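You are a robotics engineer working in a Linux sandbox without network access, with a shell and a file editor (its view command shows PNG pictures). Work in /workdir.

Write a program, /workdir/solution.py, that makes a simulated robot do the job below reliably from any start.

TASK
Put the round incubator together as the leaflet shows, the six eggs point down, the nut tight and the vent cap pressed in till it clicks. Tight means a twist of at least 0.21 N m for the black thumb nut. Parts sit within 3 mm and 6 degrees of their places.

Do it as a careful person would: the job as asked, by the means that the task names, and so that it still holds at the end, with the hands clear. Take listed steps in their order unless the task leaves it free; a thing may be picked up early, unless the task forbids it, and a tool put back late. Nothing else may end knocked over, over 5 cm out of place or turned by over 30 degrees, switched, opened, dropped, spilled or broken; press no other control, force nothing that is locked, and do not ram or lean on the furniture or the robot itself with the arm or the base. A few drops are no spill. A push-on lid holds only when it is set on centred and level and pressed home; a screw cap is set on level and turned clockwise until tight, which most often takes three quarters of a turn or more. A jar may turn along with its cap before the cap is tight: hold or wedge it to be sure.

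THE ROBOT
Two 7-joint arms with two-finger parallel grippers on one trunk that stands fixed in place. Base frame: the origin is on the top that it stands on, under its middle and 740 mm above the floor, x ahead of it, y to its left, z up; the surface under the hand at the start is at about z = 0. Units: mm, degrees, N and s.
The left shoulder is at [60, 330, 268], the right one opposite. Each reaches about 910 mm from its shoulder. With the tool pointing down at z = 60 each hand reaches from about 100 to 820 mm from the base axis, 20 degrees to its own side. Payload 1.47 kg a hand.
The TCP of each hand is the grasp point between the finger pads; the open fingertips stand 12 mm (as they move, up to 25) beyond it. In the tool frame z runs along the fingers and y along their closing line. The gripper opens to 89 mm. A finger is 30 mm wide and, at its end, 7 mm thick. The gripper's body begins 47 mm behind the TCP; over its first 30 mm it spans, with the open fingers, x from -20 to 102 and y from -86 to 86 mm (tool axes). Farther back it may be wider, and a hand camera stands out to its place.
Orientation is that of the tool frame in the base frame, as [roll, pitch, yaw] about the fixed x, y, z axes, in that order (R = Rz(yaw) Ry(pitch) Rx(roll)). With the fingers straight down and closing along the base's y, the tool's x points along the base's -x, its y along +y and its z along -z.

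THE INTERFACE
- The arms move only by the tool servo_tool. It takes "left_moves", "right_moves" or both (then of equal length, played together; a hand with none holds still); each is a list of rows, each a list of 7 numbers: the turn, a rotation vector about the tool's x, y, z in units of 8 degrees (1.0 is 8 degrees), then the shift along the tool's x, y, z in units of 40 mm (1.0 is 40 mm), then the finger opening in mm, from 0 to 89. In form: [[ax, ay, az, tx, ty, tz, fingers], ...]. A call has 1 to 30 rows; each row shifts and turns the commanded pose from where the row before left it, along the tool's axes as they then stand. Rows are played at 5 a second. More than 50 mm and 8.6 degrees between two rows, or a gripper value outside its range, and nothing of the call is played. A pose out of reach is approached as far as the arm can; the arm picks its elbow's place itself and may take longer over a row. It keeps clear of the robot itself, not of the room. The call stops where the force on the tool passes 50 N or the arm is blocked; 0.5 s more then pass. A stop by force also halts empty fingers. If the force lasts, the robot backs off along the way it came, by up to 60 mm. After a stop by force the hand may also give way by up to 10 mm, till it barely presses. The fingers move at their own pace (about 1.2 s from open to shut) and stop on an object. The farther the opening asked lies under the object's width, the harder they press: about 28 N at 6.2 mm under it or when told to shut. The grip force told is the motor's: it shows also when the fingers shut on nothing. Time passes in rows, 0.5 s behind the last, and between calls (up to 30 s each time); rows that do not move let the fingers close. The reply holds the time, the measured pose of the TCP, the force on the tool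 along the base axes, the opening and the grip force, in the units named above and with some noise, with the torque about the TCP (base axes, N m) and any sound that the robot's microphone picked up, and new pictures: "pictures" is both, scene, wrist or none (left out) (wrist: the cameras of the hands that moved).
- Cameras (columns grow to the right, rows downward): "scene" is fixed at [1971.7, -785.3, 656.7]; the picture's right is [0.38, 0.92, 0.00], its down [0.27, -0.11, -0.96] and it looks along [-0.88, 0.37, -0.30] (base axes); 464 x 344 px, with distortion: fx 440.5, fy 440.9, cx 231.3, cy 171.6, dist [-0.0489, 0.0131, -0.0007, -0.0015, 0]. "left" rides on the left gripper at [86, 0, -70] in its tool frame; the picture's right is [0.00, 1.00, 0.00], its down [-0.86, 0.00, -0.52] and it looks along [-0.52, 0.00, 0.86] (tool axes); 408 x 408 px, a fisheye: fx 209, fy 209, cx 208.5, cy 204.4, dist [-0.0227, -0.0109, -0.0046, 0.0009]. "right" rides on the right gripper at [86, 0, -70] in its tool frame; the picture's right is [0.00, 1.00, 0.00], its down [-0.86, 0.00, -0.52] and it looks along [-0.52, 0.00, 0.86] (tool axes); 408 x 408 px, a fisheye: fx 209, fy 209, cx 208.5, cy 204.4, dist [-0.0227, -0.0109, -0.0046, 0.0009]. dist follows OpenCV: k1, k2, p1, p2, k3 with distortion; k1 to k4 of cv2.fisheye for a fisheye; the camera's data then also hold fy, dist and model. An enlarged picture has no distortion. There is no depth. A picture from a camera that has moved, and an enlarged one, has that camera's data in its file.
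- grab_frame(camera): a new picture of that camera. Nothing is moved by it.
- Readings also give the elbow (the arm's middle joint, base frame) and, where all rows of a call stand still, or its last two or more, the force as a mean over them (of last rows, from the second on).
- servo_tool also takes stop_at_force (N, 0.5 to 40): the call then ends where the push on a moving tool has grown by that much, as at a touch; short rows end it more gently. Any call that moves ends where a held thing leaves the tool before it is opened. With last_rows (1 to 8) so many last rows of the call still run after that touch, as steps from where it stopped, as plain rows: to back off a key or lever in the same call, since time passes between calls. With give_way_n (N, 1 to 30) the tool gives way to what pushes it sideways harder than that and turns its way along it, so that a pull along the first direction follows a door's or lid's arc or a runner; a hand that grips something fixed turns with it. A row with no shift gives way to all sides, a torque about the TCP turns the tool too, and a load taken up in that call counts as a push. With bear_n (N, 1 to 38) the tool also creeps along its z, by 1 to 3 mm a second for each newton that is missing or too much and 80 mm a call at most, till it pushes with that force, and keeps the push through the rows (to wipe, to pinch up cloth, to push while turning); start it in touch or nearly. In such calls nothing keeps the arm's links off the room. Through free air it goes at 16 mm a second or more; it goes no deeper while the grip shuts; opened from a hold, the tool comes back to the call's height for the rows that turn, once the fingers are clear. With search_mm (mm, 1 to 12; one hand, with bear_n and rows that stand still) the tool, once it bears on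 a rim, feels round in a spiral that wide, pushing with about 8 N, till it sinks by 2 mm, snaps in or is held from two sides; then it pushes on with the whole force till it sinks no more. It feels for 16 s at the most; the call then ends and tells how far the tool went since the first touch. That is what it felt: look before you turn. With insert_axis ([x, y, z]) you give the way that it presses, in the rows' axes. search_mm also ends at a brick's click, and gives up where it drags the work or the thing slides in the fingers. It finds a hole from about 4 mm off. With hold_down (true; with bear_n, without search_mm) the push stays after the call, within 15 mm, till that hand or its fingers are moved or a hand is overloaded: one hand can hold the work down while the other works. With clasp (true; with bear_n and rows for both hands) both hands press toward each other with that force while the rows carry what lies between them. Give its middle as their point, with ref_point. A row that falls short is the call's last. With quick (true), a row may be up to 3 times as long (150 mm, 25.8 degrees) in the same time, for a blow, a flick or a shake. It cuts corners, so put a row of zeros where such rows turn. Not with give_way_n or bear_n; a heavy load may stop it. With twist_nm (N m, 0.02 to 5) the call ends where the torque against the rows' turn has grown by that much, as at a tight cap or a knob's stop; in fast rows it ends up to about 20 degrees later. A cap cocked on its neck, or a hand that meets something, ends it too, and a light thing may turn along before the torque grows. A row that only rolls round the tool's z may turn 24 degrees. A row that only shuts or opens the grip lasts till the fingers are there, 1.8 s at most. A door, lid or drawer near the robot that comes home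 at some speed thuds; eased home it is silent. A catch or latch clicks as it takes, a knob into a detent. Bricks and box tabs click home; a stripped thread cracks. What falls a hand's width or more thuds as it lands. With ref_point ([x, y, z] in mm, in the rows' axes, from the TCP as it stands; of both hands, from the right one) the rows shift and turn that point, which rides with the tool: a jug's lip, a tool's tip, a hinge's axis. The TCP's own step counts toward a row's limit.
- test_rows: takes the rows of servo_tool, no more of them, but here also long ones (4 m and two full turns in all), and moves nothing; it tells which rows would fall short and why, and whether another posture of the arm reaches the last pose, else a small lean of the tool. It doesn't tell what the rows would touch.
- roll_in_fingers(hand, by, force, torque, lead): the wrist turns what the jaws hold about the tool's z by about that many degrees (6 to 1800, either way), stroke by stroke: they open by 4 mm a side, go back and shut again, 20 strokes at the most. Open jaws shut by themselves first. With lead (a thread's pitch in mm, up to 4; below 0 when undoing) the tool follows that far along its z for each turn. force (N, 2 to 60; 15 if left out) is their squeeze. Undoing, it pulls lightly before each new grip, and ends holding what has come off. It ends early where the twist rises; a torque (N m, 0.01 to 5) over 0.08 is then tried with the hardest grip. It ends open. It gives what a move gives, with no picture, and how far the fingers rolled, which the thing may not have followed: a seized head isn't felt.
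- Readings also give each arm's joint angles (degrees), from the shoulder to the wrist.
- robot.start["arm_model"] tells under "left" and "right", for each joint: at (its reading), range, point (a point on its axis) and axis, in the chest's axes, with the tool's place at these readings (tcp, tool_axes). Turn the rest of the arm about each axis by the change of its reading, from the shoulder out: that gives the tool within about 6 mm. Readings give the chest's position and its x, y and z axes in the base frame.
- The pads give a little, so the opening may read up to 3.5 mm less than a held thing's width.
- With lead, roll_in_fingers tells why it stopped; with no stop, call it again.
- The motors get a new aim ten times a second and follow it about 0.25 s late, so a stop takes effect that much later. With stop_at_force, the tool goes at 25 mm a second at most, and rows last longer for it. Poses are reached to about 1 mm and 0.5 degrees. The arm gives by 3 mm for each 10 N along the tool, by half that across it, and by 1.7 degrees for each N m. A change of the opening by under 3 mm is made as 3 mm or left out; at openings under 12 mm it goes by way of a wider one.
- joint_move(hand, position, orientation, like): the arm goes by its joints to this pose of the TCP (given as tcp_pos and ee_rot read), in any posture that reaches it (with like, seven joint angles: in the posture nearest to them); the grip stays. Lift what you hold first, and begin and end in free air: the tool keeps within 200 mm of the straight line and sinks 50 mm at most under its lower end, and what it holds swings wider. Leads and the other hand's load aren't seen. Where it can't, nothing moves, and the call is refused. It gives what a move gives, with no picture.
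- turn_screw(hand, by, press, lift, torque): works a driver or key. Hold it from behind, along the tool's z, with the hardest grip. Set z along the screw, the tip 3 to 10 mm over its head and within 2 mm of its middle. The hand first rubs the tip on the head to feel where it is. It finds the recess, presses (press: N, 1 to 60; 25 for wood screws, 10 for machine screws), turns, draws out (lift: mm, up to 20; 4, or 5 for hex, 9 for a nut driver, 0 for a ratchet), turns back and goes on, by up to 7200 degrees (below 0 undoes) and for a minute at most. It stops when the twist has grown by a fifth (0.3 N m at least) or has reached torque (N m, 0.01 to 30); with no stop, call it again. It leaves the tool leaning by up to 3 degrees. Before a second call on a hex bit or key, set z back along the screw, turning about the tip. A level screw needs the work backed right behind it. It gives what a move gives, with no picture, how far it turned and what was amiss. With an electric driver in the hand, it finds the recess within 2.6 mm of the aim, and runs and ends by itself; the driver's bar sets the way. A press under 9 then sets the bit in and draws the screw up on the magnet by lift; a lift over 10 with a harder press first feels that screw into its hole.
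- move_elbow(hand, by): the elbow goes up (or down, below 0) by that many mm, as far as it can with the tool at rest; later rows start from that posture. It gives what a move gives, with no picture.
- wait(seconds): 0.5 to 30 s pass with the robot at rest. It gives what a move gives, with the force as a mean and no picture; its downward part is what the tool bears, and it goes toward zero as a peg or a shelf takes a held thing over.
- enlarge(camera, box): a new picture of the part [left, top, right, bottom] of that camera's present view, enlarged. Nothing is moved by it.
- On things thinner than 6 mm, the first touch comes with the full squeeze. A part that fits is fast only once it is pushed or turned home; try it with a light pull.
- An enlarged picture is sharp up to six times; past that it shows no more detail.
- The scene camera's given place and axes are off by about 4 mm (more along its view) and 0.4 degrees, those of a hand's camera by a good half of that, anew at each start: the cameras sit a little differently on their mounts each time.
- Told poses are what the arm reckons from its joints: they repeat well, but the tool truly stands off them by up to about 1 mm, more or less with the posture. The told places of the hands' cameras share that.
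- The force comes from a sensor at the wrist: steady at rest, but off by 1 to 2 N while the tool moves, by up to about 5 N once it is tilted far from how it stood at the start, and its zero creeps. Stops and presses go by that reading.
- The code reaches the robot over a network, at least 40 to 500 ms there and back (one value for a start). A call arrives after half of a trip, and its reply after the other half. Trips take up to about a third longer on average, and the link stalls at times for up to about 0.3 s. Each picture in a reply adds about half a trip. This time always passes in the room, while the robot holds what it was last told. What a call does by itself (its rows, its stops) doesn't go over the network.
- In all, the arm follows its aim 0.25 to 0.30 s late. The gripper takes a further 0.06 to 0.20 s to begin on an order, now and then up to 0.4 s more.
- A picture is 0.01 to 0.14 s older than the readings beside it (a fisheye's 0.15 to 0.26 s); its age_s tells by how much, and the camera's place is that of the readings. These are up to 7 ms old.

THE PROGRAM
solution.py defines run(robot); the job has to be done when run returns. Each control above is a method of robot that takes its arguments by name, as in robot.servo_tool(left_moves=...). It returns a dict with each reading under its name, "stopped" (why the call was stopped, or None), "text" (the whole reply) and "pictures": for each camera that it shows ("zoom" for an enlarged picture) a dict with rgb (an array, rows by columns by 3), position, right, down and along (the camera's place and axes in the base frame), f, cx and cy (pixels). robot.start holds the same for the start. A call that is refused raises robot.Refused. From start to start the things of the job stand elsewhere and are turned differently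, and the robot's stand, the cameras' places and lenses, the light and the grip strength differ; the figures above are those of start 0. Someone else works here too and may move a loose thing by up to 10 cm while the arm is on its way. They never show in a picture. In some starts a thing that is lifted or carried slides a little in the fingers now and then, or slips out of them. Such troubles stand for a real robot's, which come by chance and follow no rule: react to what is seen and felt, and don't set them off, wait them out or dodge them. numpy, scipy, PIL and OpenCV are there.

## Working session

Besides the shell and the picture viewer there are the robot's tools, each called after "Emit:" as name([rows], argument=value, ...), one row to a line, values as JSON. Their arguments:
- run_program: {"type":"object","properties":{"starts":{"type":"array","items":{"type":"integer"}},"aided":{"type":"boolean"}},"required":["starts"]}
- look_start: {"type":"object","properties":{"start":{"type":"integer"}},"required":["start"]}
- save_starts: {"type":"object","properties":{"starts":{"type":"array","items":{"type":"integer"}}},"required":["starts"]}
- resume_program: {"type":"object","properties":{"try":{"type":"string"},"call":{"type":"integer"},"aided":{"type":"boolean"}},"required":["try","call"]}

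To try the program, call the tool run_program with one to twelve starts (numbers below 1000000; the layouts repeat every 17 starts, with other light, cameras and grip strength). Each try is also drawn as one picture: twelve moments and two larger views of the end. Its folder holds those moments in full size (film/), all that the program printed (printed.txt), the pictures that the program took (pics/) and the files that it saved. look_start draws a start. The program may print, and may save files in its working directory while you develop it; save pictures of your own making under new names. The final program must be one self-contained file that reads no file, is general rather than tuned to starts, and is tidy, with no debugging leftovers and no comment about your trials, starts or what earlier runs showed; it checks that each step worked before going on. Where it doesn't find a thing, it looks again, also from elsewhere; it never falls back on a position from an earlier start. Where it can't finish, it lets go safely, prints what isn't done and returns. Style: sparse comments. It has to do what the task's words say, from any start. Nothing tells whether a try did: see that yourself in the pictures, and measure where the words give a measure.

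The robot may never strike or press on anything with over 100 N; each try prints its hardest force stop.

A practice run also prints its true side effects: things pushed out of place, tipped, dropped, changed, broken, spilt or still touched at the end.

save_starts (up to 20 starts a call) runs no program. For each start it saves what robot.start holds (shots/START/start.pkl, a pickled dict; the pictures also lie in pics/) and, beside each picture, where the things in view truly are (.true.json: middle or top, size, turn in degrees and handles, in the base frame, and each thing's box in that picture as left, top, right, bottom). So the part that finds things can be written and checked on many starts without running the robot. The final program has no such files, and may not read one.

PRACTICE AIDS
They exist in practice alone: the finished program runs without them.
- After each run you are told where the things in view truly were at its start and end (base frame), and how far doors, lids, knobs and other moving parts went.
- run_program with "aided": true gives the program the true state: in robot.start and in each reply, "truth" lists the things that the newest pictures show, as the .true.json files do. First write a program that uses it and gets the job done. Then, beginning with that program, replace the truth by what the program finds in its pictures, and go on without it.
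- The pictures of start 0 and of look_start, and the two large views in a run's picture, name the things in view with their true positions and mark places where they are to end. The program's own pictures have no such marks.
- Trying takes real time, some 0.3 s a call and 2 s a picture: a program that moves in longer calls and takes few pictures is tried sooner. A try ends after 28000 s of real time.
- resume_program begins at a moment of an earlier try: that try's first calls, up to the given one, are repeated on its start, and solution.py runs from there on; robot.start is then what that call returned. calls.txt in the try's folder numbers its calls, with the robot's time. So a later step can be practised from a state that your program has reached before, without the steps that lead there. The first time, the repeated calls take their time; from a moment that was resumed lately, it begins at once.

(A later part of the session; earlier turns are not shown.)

Emit:
run_program(starts=[0,2,3,4,8,12], aided=true)

```text
start 0: the program ran to its end; ended at 1130 s after 629 calls; force stops 0; side effects: none; picture: runs/020_start0/film.png
truly, at the start (base frame, mm): round incubator base middle [420.0, -53.0, 46.0], turned 0.0 degrees; water pot middle [429.0, 99.0, 13.0], turned -82.0 degrees; water pot middle [416.0, -295.0, 13.0], turned 166.0 degrees; water pot middle [52.0, 111.0, 13.0], turned 13.0 degrees; egg carousel middle [181.0, -25.0, 17.0], turned -7.0 degrees; hatching egg middle [589.0, -67.0, 31.0], turned 0.0 degrees; hatching egg middle [672.0, -195.0, 27.0], turned 57.0 degrees; hatching egg middle [517.0, -274.0, 27.0], turned -169.0 degrees; hatching egg middle [802.0, -112.0, 27.0], turned -90.0 degrees; hatching egg middle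 [692.0, -321.0, 27.0], turned 13.0 degrees; hatching egg middle [425.0, -220.0, 27.0], turned -91.0 degrees; clear dome middle [634.0, 80.0, 48.0], turned -1.0 degrees; black thumb nut middle [328.0, -311.0, 9.0], turned 57.0 degrees; vent cap middle [48.0, -239.0, 13.0], turned 148.0 degrees; hatching egg holder middle [655.0, -100.0, 13.0], turned 0.0 degrees; leaflet middle [423.0, 314.0, 133.0], turned 0.0 degrees
truly, at the end (base frame, mm): round incubator base middle [368.0, -70.0, 46.0], turned 0.0 degrees; water pot middle [368.0, -114.0, 27.0], turned -127.0 degrees; water pot middle [412.0, -35.0, 27.0], turned -165.0 degrees; water pot middle [322.0, -36.0, 27.0], turned 37.0 degrees; egg carousel middle [368.0, -61.0, 59.0], turned -61.0 degrees; hatching egg middle [310.0, -61.0, 73.0], turned 50.0 degrees; hatching egg middle [396.0, -111.0, 73.0], turned 56.0 degrees; hatching egg middle [338.0, -112.0, 73.0], turned -140.0 degrees; hatching egg middle [340.0, -11.0, 73.0], turned -31.0 degrees; hatching egg middle [397.0, -11.0, 73.0], turned -2.0 degrees; hatching egg middle [426.0, -62.0, 73.0], turned -64.0 degrees; clear dome middle [240.0, -260.0, 48.0], turned -52.0 degrees; black thumb nut middle [368.0, -62.0, 85.0], turned 62.0 degrees; vent cap middle [48.0, -239.0, 13.0], turned 148.0 degrees; leaflet middle [423.0, 314.0, 133.0], turned 0.0 degrees
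the base is not where it was seen
the right arm cannot go the planned way
the right arm cannot go the planned way
the carousel is no longer in its place
the nut is no longer in its place
the base has moved
the base has moved
the base has moved
the base has moved
the base has moved
the base has moved
the base has moved
the base has moved
the base has moved
the base has moved
Not done: put the dome on; put the cap in; press the cap home

start 2: the program ran to its end; ended at 378 s after 255 calls; force stops 0; side effects: none; picture: runs/020_start2/film.png
truly, at the start (base frame, mm): round incubator base middle [480.0, 53.0, 46.0], turned -180.0 degrees; water pot middle [502.0, 239.0, 13.0], turned 1.0 degrees; water pot middle [719.0, 87.0, 13.0], turned -44.0 degrees; water pot middle [816.0, 228.0, 13.0], turned 125.0 degrees; egg carousel middle [765.0, -65.0, 17.0], turned 94.0 degrees; hatching egg middle [372.0, 294.0, 27.0], turned 133.0 degrees; hatching egg middle [258.0, 60.0, 31.0], turned -180.0 degrees; hatching egg middle [256.0, 223.0, 27.0], turned 22.0 degrees; hatching egg middle [520.0, -99.0, 27.0], turned -21.0 degrees; hatching egg middle [84.0, 176.0, 27.0], turned 172.0 degrees; hatching egg middle [259.0, 290.0, 27.0], turned -88.0 degrees; clear dome middle [260.0, -90.0, 48.0], turned -180.0 degrees; black thumb nut middle [644.0, 101.0, 9.0], turned -101.0 degrees; vent cap middle [843.0, 138.0, 13.0], turned -120.0 degrees; leaflet middle [426.0, -307.0, 133.0], turned -178.0 degrees; hatching egg holder middle [257.0, 93.0, 13.0], turned -180.0 degrees
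truly, at the end (base frame, mm): round incubator base middle [480.0, 53.0, 46.0], turned 180.0 degrees; water pot middle [525.0, 19.0, 27.0], turned -14.0 degrees; water pot middle [434.0, 18.0, 27.0], turned -15.0 degrees; water pot middle [480.0, 97.0, 27.0], turned 61.0 degrees; egg carousel middle [432.0, -132.0, 22.0], turned 97.0 degrees; hatching egg middle [372.0, 294.0, 27.0], turned 133.0 degrees; hatching egg middle [258.0, 60.0, 31.0], turned -180.0 degrees; hatching egg middle [256.0, 223.0, 27.0], turned 22.0 degrees; hatching egg middle [546.0, -74.0, 21.0], turned -82.0 degrees; hatching egg middle [84.0, 176.0, 27.0], turned 172.0 degrees; hatching egg middle [259.0, 290.0, 27.0], turned -88.0 degrees; clear dome middle [259.0, -90.0, 48.0], turned -180.0 degrees; black thumb nut middle [644.0, 101.0, 9.0], turned -101.0 degrees; vent cap middle [843.0, 138.0, 13.0], turned -120.0 degrees; leaflet middle [426.0, -311.0, 133.0], turned -178.0 degrees
the base has moved
the carousel is no longer in its place
the carousel is no longer in its place
the carousel is no longer in its place
the carousel is no longer in its place
the carousel is no longer in its place
the carousel is no longer in its place
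the carousel is no longer in its place
the carousel is no longer in its place
the carousel is no longer in its place
Not done: put the carousel on; put the nut on; tighten the nut; put the eggs in; put the dome on; put the cap in; press the cap home

start 3: the program ran to its end; ended at 1165 s after 687 calls; force stops 0; side effects: none; picture: runs/020_start3/film.png
truly, at the start (base frame, mm): round incubator base middle [430.0, 53.0, 46.0], turned -180.0 degrees; water pot middle [610.0, 189.0, 13.0], turned 73.0 degrees; water pot middle [825.0, 29.0, 13.0], turned -91.0 degrees; water pot middle [756.0, 196.0, 13.0], turned -143.0 degrees; egg carousel middle [649.0, 7.0, 17.0], turned -177.0 degrees; hatching egg middle [318.0, 234.0, 27.0], turned 72.0 degrees; hatching egg middle [415.0, 214.0, 27.0], turned 38.0 degrees; hatching egg middle [226.0, 311.0, 27.0], turned -21.0 degrees; hatching egg middle [367.0, -99.0, 27.0], turned -168.0 degrees; hatching egg middle [247.0, 216.0, 27.0], turned 28.0 degrees; hatching egg middle [50.0, 98.0, 27.0], turned -168.0 degrees; clear dome middle [210.0, -90.0, 48.0], turned -180.0 degrees; black thumb nut middle [786.0, -63.0, 9.0], turned 159.0 degrees; vent cap middle [469.0, -155.0, 13.0], turned 9.0 degrees; leaflet middle [404.0, -305.0, 133.0], turned -178.0 degrees; hatching egg holder middle [195.0, 100.0, 13.0], turned 180.0 degrees
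truly, at the end (base frame, mm): round incubator base middle [430.0, 53.0, 46.0], turned 180.0 degrees; egg carousel middle [430.0, 45.0, 59.0], turned 180.0 degrees; hatching egg middle [401.0, 95.0, 73.0], turned 41.0 degrees; hatching egg middle [458.0, -5.0, 73.0], turned 29.0 degrees; hatching egg middle [400.0, -6.0, 73.0], turned -52.0 degrees; hatching egg middle [371.0, 45.0, 73.0], turned -138.0 degrees; hatching egg middle [488.0, 44.0, 73.0], turned 14.0 degrees; hatching egg middle [460.0, 95.0, 73.0], turned -118.0 degrees; clear dome middle [210.0, -90.0, 48.0], turned -180.0 degrees; black thumb nut middle [430.0, 45.0, 85.0], turned 167.0 degrees; vent cap middle [469.0, -155.0, 13.0], turned 9.0 degrees; leaflet middle [404.0, -305.0, 133.0], turned -178.0 degrees
the fingers did not get around the pot
the carousel is no longer in its place
the base has moved
the carousel is no longer in its place
the carousel is no longer in its place
the carousel is no longer in its place
the carousel is no longer in its place
the fingers did not get around the egg
the fingers did not get around the egg
the fingers did not get around the egg
the right arm cannot go the planned way
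the fingers did not get around the egg
the fingers did not get around the egg
the fingers did not get around the egg
the fingers did not get around the egg
the fingers did not get around the egg
the right arm cannot go the planned way
the right arm cannot go the planned way
the right arm cannot go the planned way
the egg is no longer in its place
the right arm cannot go the planned way
the fingers did not get around the egg
the egg is no longer in its place
the right arm cannot go the planned way
the fingers did not get around the egg
the dome is no longer in its place
the dome is no longer in its place
the dome is no longer in its place
the dome is no longer in its place
the dome is no longer in its place
the dome is no longer in its place
the dome is no longer in its place
the dome is no longer in its place
the dome is no longer in its place
the dome is no longer in its place
Not done: put the dome on; put the cap in; press the cap home

start 4: the program ran to its end; ended at 965 s after 552 calls; force stops 0; side effects: none; picture: runs/020_start4/film.png
truly, at the start (base frame, mm): round incubator base middle [430.0, 53.0, 46.0], turned -180.0 degrees; water pot middle [456.0, 252.0, 13.0], turned 32.0 degrees; water pot middle [797.0, 97.0, 13.0], turned -179.0 degrees; water pot middle [871.0, 164.0, 13.0], turned -24.0 degrees; egg carousel middle [657.0, -79.0, 17.0], turned 175.0 degrees; hatching egg middle [429.0, -134.0, 27.0], turned 58.0 degrees; hatching egg middle [215.0, 322.0, 27.0], turned 36.0 degrees; hatching egg middle [129.0, 67.0, 31.0], turned 180.0 degrees; hatching egg middle [378.0, 215.0, 27.0], turned -148.0 degrees; hatching egg middle [356.0, 300.0, 27.0], turned 61.0 degrees; hatching egg middle [55.0, 91.0, 27.0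], turned -169.0 degrees; clear dome middle [210.0, -98.0, 48.0], turned -174.0 degrees; black thumb nut middle [659.0, 75.0, 9.0], turned -3.0 degrees; vent cap middle [598.0, 79.0, 13.0], turned -73.0 degrees; leaflet middle [430.0, -319.0, 133.0], turned -180.0 degrees; hatching egg holder middle [195.0, 100.0, 13.0], turned 180.0 degrees
truly, at the end (base frame, mm): round incubator base middle [430.0, 53.0, 46.0], turned 180.0 degrees; egg carousel middle [429.0, 45.0, 59.0], turned 180.0 degrees; hatching egg middle [399.0, -5.0, 73.0], turned 73.0 degrees; hatching egg middle [487.0, 44.0, 73.0], turned -39.0 degrees; hatching egg middle [400.0, 96.0, 73.0], turned 180.0 degrees; hatching egg middle [458.0, -5.0, 73.0], turned -164.0 degrees; hatching egg middle [371.0, 45.0, 73.0], turned 64.0 degrees; hatching egg middle [55.0, 91.0, 27.0], turned -169.0 degrees; clear dome middle [210.0, -98.0, 48.0], turned -174.0 degrees; black thumb nut middle [429.0, 45.0, 85.0], turned -25.0 degrees; vent cap middle [598.0, 79.0, 13.0], turned -73.0 degrees; leaflet middle [430.0, -319.0, 133.0], turned -180.0 degrees
the pot is no longer in its place
the carousel is no longer in its place
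the fingers did not get around the egg
the fingers did not get around the egg
the right arm cannot go the planned way
the egg is no longer in its place
the right arm cannot go the planned way
the fingers did not get around the egg
the fingers did not get around the egg
the right arm cannot go the planned way
the fingers did not get around the egg
the fingers did not get around the egg
the fingers did not get around the egg
the fingers did not get around the egg
the right arm cannot go the planned way
the right arm cannot go the planned way
the right arm cannot go the planned way
the right arm cannot go the planned way
the right arm cannot go the planned way
the right arm cannot go the planned way
the right arm cannot go the planned way
the fingers did not get around the egg
the fingers did not get around the egg
the right arm cannot go the planned way
Not done: put the eggs in; put the dome on; put the cap in; press the cap home

start 8: the program ran to its end; ended at 1389 s after 761 calls; force stops 0; side effects: none; picture: runs/020_start8/film.png
truly, at the start (base frame, mm): round incubator base middle [410.0, 20.0, 46.0], turned 86.0 degrees; water pot middle [12.0, -164.0, 13.0], turned 162.0 degrees; water pot middle [231.0, -306.0, 13.0], turned -97.0 degrees; water pot middle [322.0, -151.0, 13.0], turned 56.0 degrees; egg carousel middle [165.0, -74.0, 17.0], turned -2.0 degrees; hatching egg middle [476.0, -328.0, 27.0], turned 84.0 degrees; hatching egg middle [592.0, -292.0, 27.0], turned -116.0 degrees; hatching egg middle [702.0, -244.0, 27.0], turned -74.0 degrees; hatching egg middle [465.0, -152.0, 27.0], turned 20.0 degrees; hatching egg middle [392.0, -158.0, 27.0], turned -15.0 degrees; hatching egg middle [829.0, -134.0, 27.0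], turned -122.0 degrees; clear dome middle [662.0, 84.0, 48.0], turned -4.0 degrees; black thumb nut middle [69.0, 196.0, 9.0], turned -127.0 degrees; vent cap middle [43.0, -236.0, 13.0], turned 63.0 degrees; leaflet middle [452.0, 305.0, 133.0], turned -1.0 degrees; hatching egg holder middle [655.0, -100.0, 13.0], turned 0.0 degrees
truly, at the end (base frame, mm): round incubator base middle [410.0, 20.0, 46.0], turned 82.0 degrees; egg carousel middle [403.0, 22.0, 59.0], turned -38.0 degrees; hatching egg middle [357.0, 58.0, 73.0], turned 96.0 degrees; hatching egg middle [448.0, -15.0, 73.0], turned 7.0 degrees; hatching egg middle [394.0, -36.0, 73.0], turned -52.0 degrees; hatching egg middle [348.0, 0.0, 73.0], turned 21.0 degrees; hatching egg middle [411.0, 79.0, 73.0], turned 18.0 degrees; hatching egg middle [456.0, 42.0, 73.0], turned -99.0 degrees; clear dome middle [200.0, -139.0, 48.0], turned -61.0 degrees; black thumb nut middle [402.0, 21.0, 85.0], turned -146.0 degrees; vent cap middle [43.0, -236.0, 13.0], turned 63.0 degrees; leaflet middle [452.0, 305.0, 133.0], turned -1.0 degrees
the left hand did not get through: out of reach
the carousel is no longer in its place
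the carousel is no longer in its place
the carousel is no longer in its place
the carousel is no longer in its place
the carousel is no longer in its place
the carousel is no longer in its place
the carousel is no longer in its place
the right arm cannot go the planned way
the right arm cannot go the planned way
the right arm cannot go the planned way
the right arm cannot go the planned way
the fingers did not get around the egg
the fingers did not get around the egg
the fingers did not get around the egg
the fingers did not get around the egg
the fingers did not get around the egg
the fingers did not get around the egg
the fingers did not get around the egg
the fingers did not get around the egg
the fingers did not get around the egg
the fingers did not get around the egg
the fingers did not get around the egg
the fingers did not get around the egg
the base has moved
the base has moved
the base has moved
the dome is no longer in its place
the base has moved
the base has moved
the dome is no longer in its place
the base has moved
the dome is no longer in its place
the base has moved
Not done: put the dome on; put the cap in; press the cap home

start 12: the program ran to its end; ended at 348 s after 271 calls; force stops 0; side effects: none; picture: runs/020_start12/film.png
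truly, at the start (base frame, mm): round incubator base middle [480.0, 53.0, 46.0], turned -180.0 degrees; water pot middle [713.0, 205.0, 13.0], turned -124.0 degrees; water pot middle [844.0, 64.0, 13.0], turned -106.0 degrees; water pot middle [912.0, 165.0, 13.0], turned -39.0 degrees; egg carousel middle [687.0, -21.0, 17.0], turned 91.0 degrees; hatching egg middle [394.0, 226.0, 27.0], turned -177.0 degrees; hatching egg middle [417.0, -132.0, 27.0], turned -41.0 degrees; hatching egg middle [150.0, 68.0, 31.0], turned 174.0 degrees; hatching egg middle [469.0, 219.0, 27.0], turned -76.0 degrees; hatching egg middle [500.0, -136.0, 27.0], turned -101.0 degrees; hatching egg middle [301.0, 267.0, 21.0], turned 97.0 degrees; clear dome middle [260.0, -90.0, 48.0], turned -180.0 degrees; black thumb nut middle [681.0, 310.0, 9.0], turned -74.0 degrees; vent cap middle [802.0, -194.0, 13.0], turned -138.0 degrees; leaflet middle [472.0, -308.0, 133.0], turned -178.0 degrees; hatching egg holder middle [219.0, 95.0, 13.0], turned 174.0 degrees
truly, at the end (base frame, mm): round incubator base middle [480.0, 53.0, 46.0], turned -180.0 degrees; water pot middle [526.0, 18.0, 27.0], turned -139.0 degrees; water pot middle [434.0, 18.0, 27.0], turned -80.0 degrees; water pot middle [480.0, 98.0, 27.0], turned -118.0 degrees; egg carousel middle [687.0, -21.0, 17.0], turned 91.0 degrees; hatching egg middle [394.0, 226.0, 27.0], turned -177.0 degrees; hatching egg middle [417.0, -132.0, 27.0], turned -41.0 degrees; hatching egg middle [150.0, 68.0, 31.0], turned 174.0 degrees; hatching egg middle [469.0, 219.0, 27.0], turned -76.0 degrees; hatching egg middle [500.0, -136.0, 27.0], turned -101.0 degrees; hatching egg middle [301.0, 267.0, 21.0], turned 97.0 degrees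; clear dome middle [260.0, -90.0, 48.0], turned -180.0 degrees; black thumb nut middle [681.0, 310.0, 9.0], turned -74.0 degrees; vent cap middle [802.0, -194.0, 13.0], turned -138.0 degrees; leaflet middle [472.0, -308.0, 133.0], turned -178.0 degrees
the carousel is no longer in its place
the carousel is no longer in its place
the carousel is no longer in its place
the carousel is no longer in its place
the carousel is no longer in its place
the carousel is no longer in its place
the carousel is no longer in its place
the carousel is no longer in its place
the carousel is no longer in its place
the carousel is no longer in its place
Not done: put the carousel on; put the nut on; tighten the nut; put the eggs in; put the dome on; put the cap in; press the cap home
```

```bash
cd /workdir && cut -c1-190 runs/020_start0/log.txt | grep -v "stock\|refined" | head -175
```

```text
  71.3 #45       truth round incubator base [368.0, -70.0, 46.0] tilt 0 yaw 0.0
  81.3 #54 !! calibrate the base is not where it was seen
 156.5 #106 calibrate right 0.67 [-0.74  1.42  0.89  0.06 -0.06 -0.04] [369.2 -61.8   0. ] tilt 0.0 yaw -90.3
 178.5 #121 calibrate left 0.65 [-1.19 -0.3   2.34 -0.18 -0.11  0.09] [367.9 -60.8   0. ] tilt 0.0 yaw -90.3
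 178.5 #121 PLAN pot right [ 54.9 112.2   0. ] tilt 0.0 yaw 0.0 lean 0 heading 90 -> [ 367.7 -112.8   14. ] tilt 0.0 yaw -15.3 final
 197.1 #125     test right hand would fall short: row 1, 2, 3, 4, 5, 6, 7, 8, 9 (row 1: the arm would meet the other arm; short by 220.0 mm and 0.0 degrees; another posture of the arm reache
 197.1 #125 !! take the right arm cannot go the planned way
 197.1 #125 PLAN pot right [ 54.9 112.2   0. ] tilt 0.0 yaw 0.0 lean 0 heading -225 -> [ 367.7 -112.8   14. ] tilt 0.0 yaw -60.3 final
 200.2 #127     test right hand would fall short: row 1, 2, 3, 4 (row 1: the arm would meet the other arm; short by 165.0 mm and 0.0 degrees; another posture of the arm reaches the last pose
 200.2 #127 !! take the right arm cannot go the planned way
 200.2 #127 PLAN pot left [ 54.9 112.2   0. ] tilt 0.0 yaw 0.0 lean 12 heading -75 -> [323.  -34.6  14. ] tilt 0.0 yaw 29.7 final
 209.1 #132   examine pot 0.99 [ 51.5 111.1   0. ] tilt 0.0 yaw 0.0 moved [-3.43 -1.05  0.  ]
 214.0 #135   examine pot 0.75 [ 51.8 110.4   0. ] tilt 0.0 yaw 0.0 moved [ 0.38 -0.73  0.  ]
 216.9 #136   take True 41.9 16.0
 220.7 #137       truth water pot [323.0, -34.0, 91.0] tilt 1 yaw 42.0
 220.7 #138   hold 0.97 [-0.93 -0.46 -0.06  0.   -0.    0.  ] 0.69 [-2.06 -0.42  2.23  0.    1.66 -0.  ] width 41.9
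 220.7 #139   base 0.67 [367.6 -60.5   0. ] tilt 0.0 yaw -90.1
 226.3 #141       truth water pot [323.0, -35.0, 39.0] tilt 0 yaw 42.0
 232.0 #145     servo_tool {'stop_at_force': 5} stopped: stopped in row 7 (left hand): touch heard: None
 232.0 #145       truth water pot [323.0, -36.0, 27.0] tilt 1 yaw 37.0
 232.0 #145   lower -0.3 [-0.7  -0.53] [0.6 0.7 1.3]
 234.6 #148   inspect 0.92 [-0.18 -0.38 -0.16] tilt 0.3
 234.6 #148 PLAN pot left [429.  100.9   0. ] tilt 0.0 yaw 0.0 lean 0 heading -30 -> [ 367.4 -112.5   14. ] tilt 0.0 yaw -45.1 final
 237.5 #151   examine pot 0.96 [428.4  99.2   0. ] tilt 0.0 yaw 0.0 moved [-0.54 -1.69  0.  ]
 242.8 #154   examine pot 0.75 [429.2  99.    0. ] tilt 0.0 yaw 0.0 moved [ 0.8 -0.2  0. ]
 245.6 #155   take True 41.6 15.9
 249.0 #156       truth water pot [368.0, -112.0, 112.0] tilt 0 yaw -127.0
 249.0 #157   hold 0.87 [-0.47 -0.39  0.18  0.    0.   -0.  ] 0.97 [-0.96 -0.37  0.69  0.    0.02 -0.  ] width 41.6
 249.0 #158   base 0.74 [368.  -60.7   0. ] tilt 0.0 yaw -90.3
 255.2 #160       truth water pot [368.0, -113.0, 39.0] tilt 0 yaw -128.0
 261.0 #164     servo_tool {'stop_at_force': 5} stopped: stopped in row 7 (left hand): touch heard: None
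 261.0 #164       truth water pot [368.0, -114.0, 27.0] tilt 0 yaw -127.0
 261.0 #164   lower -0.4 [ 0.41 -0.53] [0.7 0.9 1.2]
 263.6 #167   inspect 0.89 [-0.05 -0.02 -0.14] tilt 0.2
 263.6 #167 PLAN pot right [ 417.6 -289.     0. ] tilt 0.0 yaw 0.0 lean 0 heading 15 -> [413.2 -34.9  14. ] tilt 0.0 yaw 14.7 final
 273.2 #173   examine pot 0.95 [ 416.9 -294.9    0. ] tilt 0.0 yaw 0.0 moved [-0.67 -5.96  0.  ]
 273.2 #173   take False 60.1 0.1
 273.2 #173 PLAN pot right [ 416.9 -294.9    0. ] tilt 0.0 yaw 0.0 lean 0 heading 0 -> [413.2 -34.9  14. ] tilt 0.0 yaw 29.7 final
 275.4 #176   examine pot 0.94 [ 416.7 -295.1    0. ] tilt 0.0 yaw 0.0 moved [-0.22 -0.18  0.  ]
 280.1 #179   examine pot 0.85 [ 417.2 -295.2    0. ] tilt 0.0 yaw 0.0 moved [ 0.53 -0.08  0.  ]
 282.7 #180   take True 40.9 16.5
 286.5 #181       truth water pot [411.0, -36.0, 64.0] tilt 0 yaw -164.0
 286.5 #182   hold 0.74 [-0.22  1.47  0.15  0.   -0.    0.  ] 0.56 [-6.32  1.08  4.67  0.    1.99  0.  ] width 40.9
 286.5 #183   base 0.74 [369.4 -61.9   0. ] tilt 0.0 yaw -90.2
 290.8 #185       truth water pot [413.0, -36.0, 38.0] tilt 0 yaw -164.0
 296.7 #189     servo_tool {'stop_at_force': 5} stopped: stopped in row 7 (right hand): touch heard: None
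 296.7 #189       truth water pot [413.0, -35.0, 27.0] tilt 0 yaw -164.0
 296.7 #189   lower 0.3 [0.4  0.08] [0.  0.1 0.7]
 299.5 #192   inspect 0.92 [-0.25  0.88  0.26] tilt 0.2
 299.5 #192 PLAN carousel right [181.7 -22.9   0. ] tilt 0.0 yaw 53.3 lean 0 heading 83 -> [369.4 -61.9  42. ] tilt 0.0 yaw -0.2 final
 307.1 #197   examine carousel 0.66 [182.  -25.2   0. ] tilt 0.0 yaw 53.3 moved [ 0.28 -2.3   0.  ]
 312.0 #200   examine carousel 0.38 [181.9 -25.2   0. ] tilt 0.0 yaw 53.3 moved [-0.11 -0.03  0.  ]
 312.0 #200 !! take the carousel is no longer in its place
 316.4 #204   examine carousel 0.84 [181.8 -25.1   0. ] tilt 0.0 yaw 53.3 moved [ 1.09 -1.6   0.  ]
 316.4 #204   find_again carousel [181.8 -25.1   0. ] tilt 0.0 yaw 53.3
 316.4 #204 PLAN carousel right [181.8 -25.1   0. ] tilt 0.0 yaw 53.3 lean 0 heading 83 -> [369.4 -61.9  42. ] tilt 0.0 yaw -0.2 final
 321.3 #208   examine carousel 0.64 [182.  -25.2   0. ] tilt 0.0 yaw 53.3 moved [ 0.21 -0.01  0.  ]
 326.0 #211   examine carousel 0.45 [182.  -25.2   0. ] tilt 0.0 yaw 53.3 moved [-0.03 -0.02  0.  ]
 328.5 #212   take True 29.7 26.7
 331.7 #213       truth egg carousel [370.0, -61.0, 126.0] tilt 1 yaw -60.0
 331.7 #214   hold 0.63 [ 0.03  0.65  0.48  0.   -0.   -0.04] 0.75 [-0.23  0.56  0.91 -0.   -0.33 -0.07] width 29.7
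 331.7 #215   base 0.65 [369.2 -62.2   0. ] tilt 0.0 yaw -90.3
 336.3 #217       truth egg carousel [369.0, -62.0, 92.0] tilt 0 yaw -60.0
 343.3 #221     servo_tool {'stop_at_force': 5} stopped: stopped in row 13 (right hand): touch heard: None
 343.3 #221       truth egg carousel [369.0, -61.0, 59.0] tilt 0 yaw -60.0
 343.3 #221   lower -0.9 [-0.22  0.29] [ 0.2 -0.1 -0.1]
 346.1 #224   inspect 0.72 [ 0.15  0.42 -0.95] tilt 0.3
 346.1 #224 PLAN nut right [ 328.6 -308.2    0. ] tilt 0.0 yaw 0.0 lean 0 heading 0 -> [369.2 -62.2  82. ] tilt 0.0 yaw 29.7 final
 355.0 #229   examine nut 0.71 [ 329.7 -311.5    0. ] tilt 0.0 yaw 0.0 moved [ 1.16 -3.32  0.  ]
 360.0 #232   examine nut 0.35 [ 334.5 -311.1   15.2] tilt 90.0 yaw 88.1 moved [ 4.8   0.36 15.2 ]
 360.0 #232 !! take the nut is no longer in its place
 364.8 #236   examine nut 0.73 [ 328.5 -310.9    0. ] tilt 0.0 yaw 0.0 moved [-1.89 -1.41  0.  ]
 364.8 #236   find_again nut [ 328.5 -310.9    0. ] tilt 0.0 yaw 0.0
 364.8 #236 PLAN nut right [ 328.5 -310.9    0. ] tilt 0.0 yaw 0.0 lean 0 heading 0 -> [369.2 -62.2  82. ] tilt 0.0 yaw 29.7 final
 370.0 #240   examine nut 0.74 [ 329.6 -311.5    0. ] tilt 0.0 yaw 0.0 moved [ 1.14 -0.66  0.  ]
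 375.1 #243   examine nut 0.73 [ 330.  -311.7    0. ] tilt 0.0 yaw 0.0 moved [ 0.45 -0.22  0.  ]
 378.0 #244   take True 30.7 27.1
 381.4 #245       truth black thumb nut [367.0, -62.0, 121.0] tilt 0 yaw 87.0
 381.4 #246   hold 0.75 [-0.3   1.25  0.05  0.    0.   -0.  ] 0.89 [-1.73  1.24  1.36 -0.    0.02 -0.  ] width 30.7
 381.4 #247   base 0.66 [369.5 -61.7   0. ] tilt 0.0 yaw -90.6
 385.2 #249       truth black thumb nut [369.0, -61.0, 106.0] tilt 0 yaw 87.0
 390.4 #253     servo_tool {'stop_at_force': 5} stopped: stopped in row 4 (right hand): touch heard: None
 390.4 #253       truth black thumb nut [368.0, -61.0, 100.0] tilt 0 yaw 87.0
 390.4 #253   lower 7.6 [-0.39 -0.36] [ 0.1 -0.6  0.7]
 391.9 #255   hold 0.9 [-0.19 -0.5  -0.01  0.    0.   -0.  ] 0.9 [ 0.06 -0.49 -0.25  0.    0.02 -0.  ] width 30.7
 391.9 #256   base 0.69 [369.6 -61.7   0. ] tilt 0.0 yaw -90.6
 401.0 #262     servo_tool {'stop_at_force': 5} stopped: stopped in row 5 (right hand): touch heard: None
 401.0 #262   lower 7.6 [-0.88 -0.32] [ 0.3 -0.1  0. ]
 402.4 #264   hold 0.89 [ 0.08  0.23 -0.01 -0.   -0.    0.  ] 0.89 [ 0.06  0.23  0.   -0.   -0.17 -0.  ] width 30.7
 402.4 #265   base 0.64 [369.7 -61.6   0. ] tilt 0.0 yaw -90.6
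 404.6 #266       truth black thumb nut [370.0, -60.0, 121.0] tilt 0 yaw 86.0
 411.5 #271     servo_tool {'stop_at_force': 5} stopped: stopped in row 5 (right hand): touch heard: None
 411.5 #271       truth black thumb nut [371.0, -61.0, 101.0] tilt 0 yaw 87.0
 411.5 #271   lower 8.4 [ 0.51 -0.53] [ 0.1 -0.3  0.4]
 412.9 #273   hold 0.9 [-0.03 -0.26 -0.02 -0.    0.   -0.  ] 0.9 [ 0.3  -0.25 -0.33  0.   -0.17 -0.  ] width 30.7
 412.9 #274   base 0.67 [369.5 -61.6   0. ] tilt 0.0 yaw -90.6
 422.6 #280     servo_tool {'stop_at_force': 5} stopped: stopped in row 7 (right hand): touch heard: None
 422.6 #280       truth black thumb nut [368.0, -62.0, 91.0] tilt 0 yaw 87.0
 422.6 #280   lower -1.4 [ 0.79 -0.28] [ 0.3 -0.1  0.5]
 425.3 #283   inspect 0.74 [-1.15 -0.95 -0.89] tilt 2.2
 427.4 #286   base 0.57 [369.2 -61.8   0. ] tilt 0.0 yaw -90.7
 539.2 #289       truth black thumb nut [368.0, -62.0, 87.0] tilt 0 yaw 86.0
 607.3 #291     roll_in_fingers {'hand': 'right', 'by': 720, 'force': 20, 'torque': 0.28, 'lead': 1.0} stopped: the twist at the wrist rose to the torque asked for heard: None
 621.0 #299   tighten [0.23 0.5  0.48 0.28 0.31]
 621.0 #299 PLAN egg right [ 517.2 -272.5    0. ] tilt 0.0 yaw 0.0 lean 0 heading 0 -> [ 339.6 -111.6   46. ] tilt 0.0 yaw 29.3 final
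 627.6 #304   examine egg 0.82 [ 518.3 -274.5    0. ] tilt 0.0 yaw 0.0 moved [ 1.11 -2.02  0.  ]
 632.2 #307   examine egg 0.55 [ 518.7 -274.3    0. ] tilt 0.0 yaw 0.0 moved [0.37 0.21 0.  ]
 634.4 #308   take True 41.2 17.8
 637.6 #309       truth hatching egg [336.0, -112.0, 115.0] tilt 0 yaw -140.0
 637.6 #310   hold 0.57 [ 0.72  0.7   0.06 -0.    0.    0.  ] 0.94 [-0.79  1.07  1.61 -0.    2.09  0.  ] width 41.2
 637.6 #311   base 0.72 [368.9 -61.9   0. ] tilt 0.0 yaw -90.8
 639.8 #312       truth hatching egg [338.0, -111.0, 115.0] tilt 2 yaw -140.0
 641.8 #313       truth hatching egg [338.0, -112.0, 92.0] tilt 2 yaw -140.0
 647.9 #317     servo_tool {'stop_at_force': 3} stopped: stopped in row 8 (right hand): touch heard: None
 647.9 #317       truth hatching egg [338.0, -111.0, 74.0] tilt 2 yaw -140.0
 647.9 #317   lower -1.4 [-0.26 -0.35] [ 0.5 -0.1  0.4]
 649.3 #318       truth hatching egg [338.0, -112.0, 73.0] tilt 0 yaw -140.0
 650.7 #320   inspect 0.84 [ 1.84 -2.06 -0.27] tilt 4.5
 650.7 #320 PLAN egg right [ 424.9 -218.1    0. ] tilt 0.0 yaw 0.0 lean 0 heading 0 -> [426.9 -62.6  46. ] tilt 0.0 yaw 29.2 final
 654.2 #323   examine egg 0.84 [ 425.8 -220.2    0. ] tilt 0.0 yaw 0.0 moved [ 0.85 -2.09  0.  ]
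 659.1 #326   examine egg 0.56 [ 426.5 -220.2    0. ] tilt 0.0 yaw 0.0 moved [0.69 0.02 0.  ]
 661.7 #327   take True 41.6 17.9
 664.6 #328       truth hatching egg [426.0, -64.0, 117.0] tilt 1 yaw -63.0
 664.6 #329   hold 0.56 [-0.47  0.61  0.04 -0.    0.    0.  ] 0.91 [-1.66  0.86  1.42  0.    1.57  0.  ] width 41.6
 664.6 #330   base 0.68 [369.  -61.7   0. ] tilt 0.0 yaw -90.7
 669.0 #332       truth hatching egg [426.0, -62.0, 91.0] tilt 1 yaw -62.0
 675.1 #336     servo_tool {'stop_at_force': 3} stopped: stopped in row 8 (right hand): touch heard: None
 675.1 #336       truth hatching egg [426.0, -62.0, 74.0] tilt 2 yaw -63.0
 675.1 #336   lower -1.1 [-0.14  0.42] [ 0.1 -0.2  0.3]
 676.5 #337       truth hatching egg [426.0, -62.0, 73.0] tilt 0 yaw -64.0
 677.9 #339   inspect 0.82 [ 0.9  -0.81 -0.19] tilt 3.4
 677.9 #339 PLAN egg right [ 802.4 -110.7    0. ] tilt 0.0 yaw 0.0 lean 24 heading 15 -> [340.6 -11.1  46. ] tilt 0.0 yaw 59.3 final
 685.1 #344   examine egg 0.91 [ 803.4 -112.5    0. ] tilt 0.0 yaw 0.0 moved [ 1.04 -1.77  0.  ]
 689.8 #347   examine egg 0.54 [ 803.7 -112.6    0. ] tilt 0.0 yaw 0.0 moved [ 0.29 -0.05  0.  ]
 692.3 #348   take True 40.3 18.0
 697.7 #349       truth hatching egg [341.0, -14.0, 117.0] tilt 1 yaw -31.0
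 697.7 #350   hold 0.72 [-1.32  0.8   0.07 -0.   -0.    0.  ] 0.95 [-2.12  0.7   1.03 -0.    1.12 -0.  ] width 40.3
 697.7 #351   base 0.59 [368.3 -61.    0. ] tilt 0.0 yaw -90.8
 699.9 #352       truth hatching egg [339.0, -10.0, 117.0] tilt 1 yaw -31.0
 702.1 #353       truth hatching egg [340.0, -10.0, 92.0] tilt 1 yaw -31.0
 708.0 #357     servo_tool {'stop_at_force': 3} stopped: stopped in row 8 (right hand): touch heard: None
 708.0 #357       truth hatching egg [340.0, -10.0, 75.0] tilt 1 yaw -31.0
 708.0 #357   lower -0.4 [0.44 0.41] [ 0.3 -0.4  0.2]
 710.6 #360   inspect 0.95 [ 0.62 -0.55 -0.91] tilt 1.0
 710.6 #360 PLAN egg right [ 672.2 -192.1    0. ] tilt 0.0 yaw 0.0 lean 0 heading 15 -> [ 396.6 -111.6   46. ] tilt 0.0 yaw -0.8 final
 718.4 #365   examine egg 0.8 [ 673.2 -194.7    0. ] tilt 0.0 yaw 0.0 moved [ 0.92 -2.56  0.  ]
 723.1 #368   examine egg 0.51 [ 673.7 -194.5    0. ] tilt 0.0 yaw 0.0 moved [0.54 0.17 0.  ]
 725.3 #369   take True 40.9 17.8
 729.1 #370       truth hatching egg [395.0, -111.0, 115.0] tilt 1 yaw 56.0
 729.1 #371   hold 0.54 [ 0.5   0.25  0.05  0.   -0.    0.  ] 0.87 [-0.94  0.59  1.74  0.    1.89 -0.  ] width 40.9
 729.1 #372   base 0.55 [369.1 -61.9   0. ] tilt 0.0 yaw -90.7
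 733.4 #374       truth hatching egg [397.0, -112.0, 91.0] tilt 3 yaw 56.0
 739.4 #378     servo_tool {'stop_at_force': 3} stopped: stopped in row 8 (right hand): touch heard: None
 739.4 #378       truth hatching egg [397.0, -112.0, 74.0] tilt 2 yaw 57.0
 739.4 #378   lower -1.5 [0.37 0.3 ] [ 0.1 -0.2  0.5]
 740.9 #379       truth hatching egg [396.0, -111.0, 73.0] tilt 0 yaw 56.0
 742.2 #381   inspect 0.82 [ 0.81 -1.49 -0.08] tilt 4.4
 742.2 #381 PLAN egg right [596.9 -63.7   3.8] tilt 12.0 yaw -0.9 lean 12 heading 24 -> [311.1 -61.1  46. ] tilt 0.0 yaw 44.3 final
 745.1 #384   examine egg 0.9 [589.1 -68.2   3.4] tilt 2.3 yaw -1.3 moved [-7.78 -4.48 -0.38]
 745.1 #384   take False 59.7 0.2
 745.1 #384 PLAN egg right [589.1 -68.2   3.4] tilt 2.3 yaw -1.3 lean 0 heading 29 -> [311.1 -61.1  46. ] tilt 0.0 yaw 44.3 final
 747.6 #387   examine egg 0.89 [591.5 -68.4   3.8] tilt 3.2 yaw -1.2 moved [ 2.37 -0.28  0.39]
 752.5 #390   examine egg 0.73 [586.6 -68.9   3.3] tilt 6.9 yaw -1.6 moved [-4.85 -0.47 -0.46]
 754.6 #391       truth hatching egg holder [657.0, -102.0, 13.0] tilt 0 yaw 0.0
 754.6 #391   take True 41.6 17.4
 758.5 #392       truth hatching egg [310.0, -64.0, 131.0] tilt 3 yaw 49.0
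 758.5 #393   hold 0.57 [ 0.53  0.83 -0.01 -0.    0.    0.  ] 0.93 [-1.06  0.84  1.88 -0.    8.72  0.  ] width 41.6
 758.5 #394   base 0.51 [368.2 -61.7   0. ] tilt 0.0 yaw -90.8
 760.6 #395       truth hatching egg [310.0, -59.0, 131.0] tilt 2 yaw 49.0
 763.2 #396       truth hatching egg [310.0, -60.0, 91.0] tilt 2 yaw 49.0
 769.3 #400     servo_tool {'stop_at_force': 3} stopped: stopped in row 8 (right hand): touch heard: None
 769.3 #400       truth hatching egg [310.0, -60.0, 74.0] tilt 2 yaw 49.0
 769.3 #400   lower -1.5 [ 0.36 -0.21] [0.3 0.  0.7]
 770.7 #401       truth hatching egg [310.0, -61.0, 73.0] tilt 0 yaw 50.0
 772.1 #403   inspect 0.88 [ 0.39 -0.7  -1.14] tilt 0.4
```

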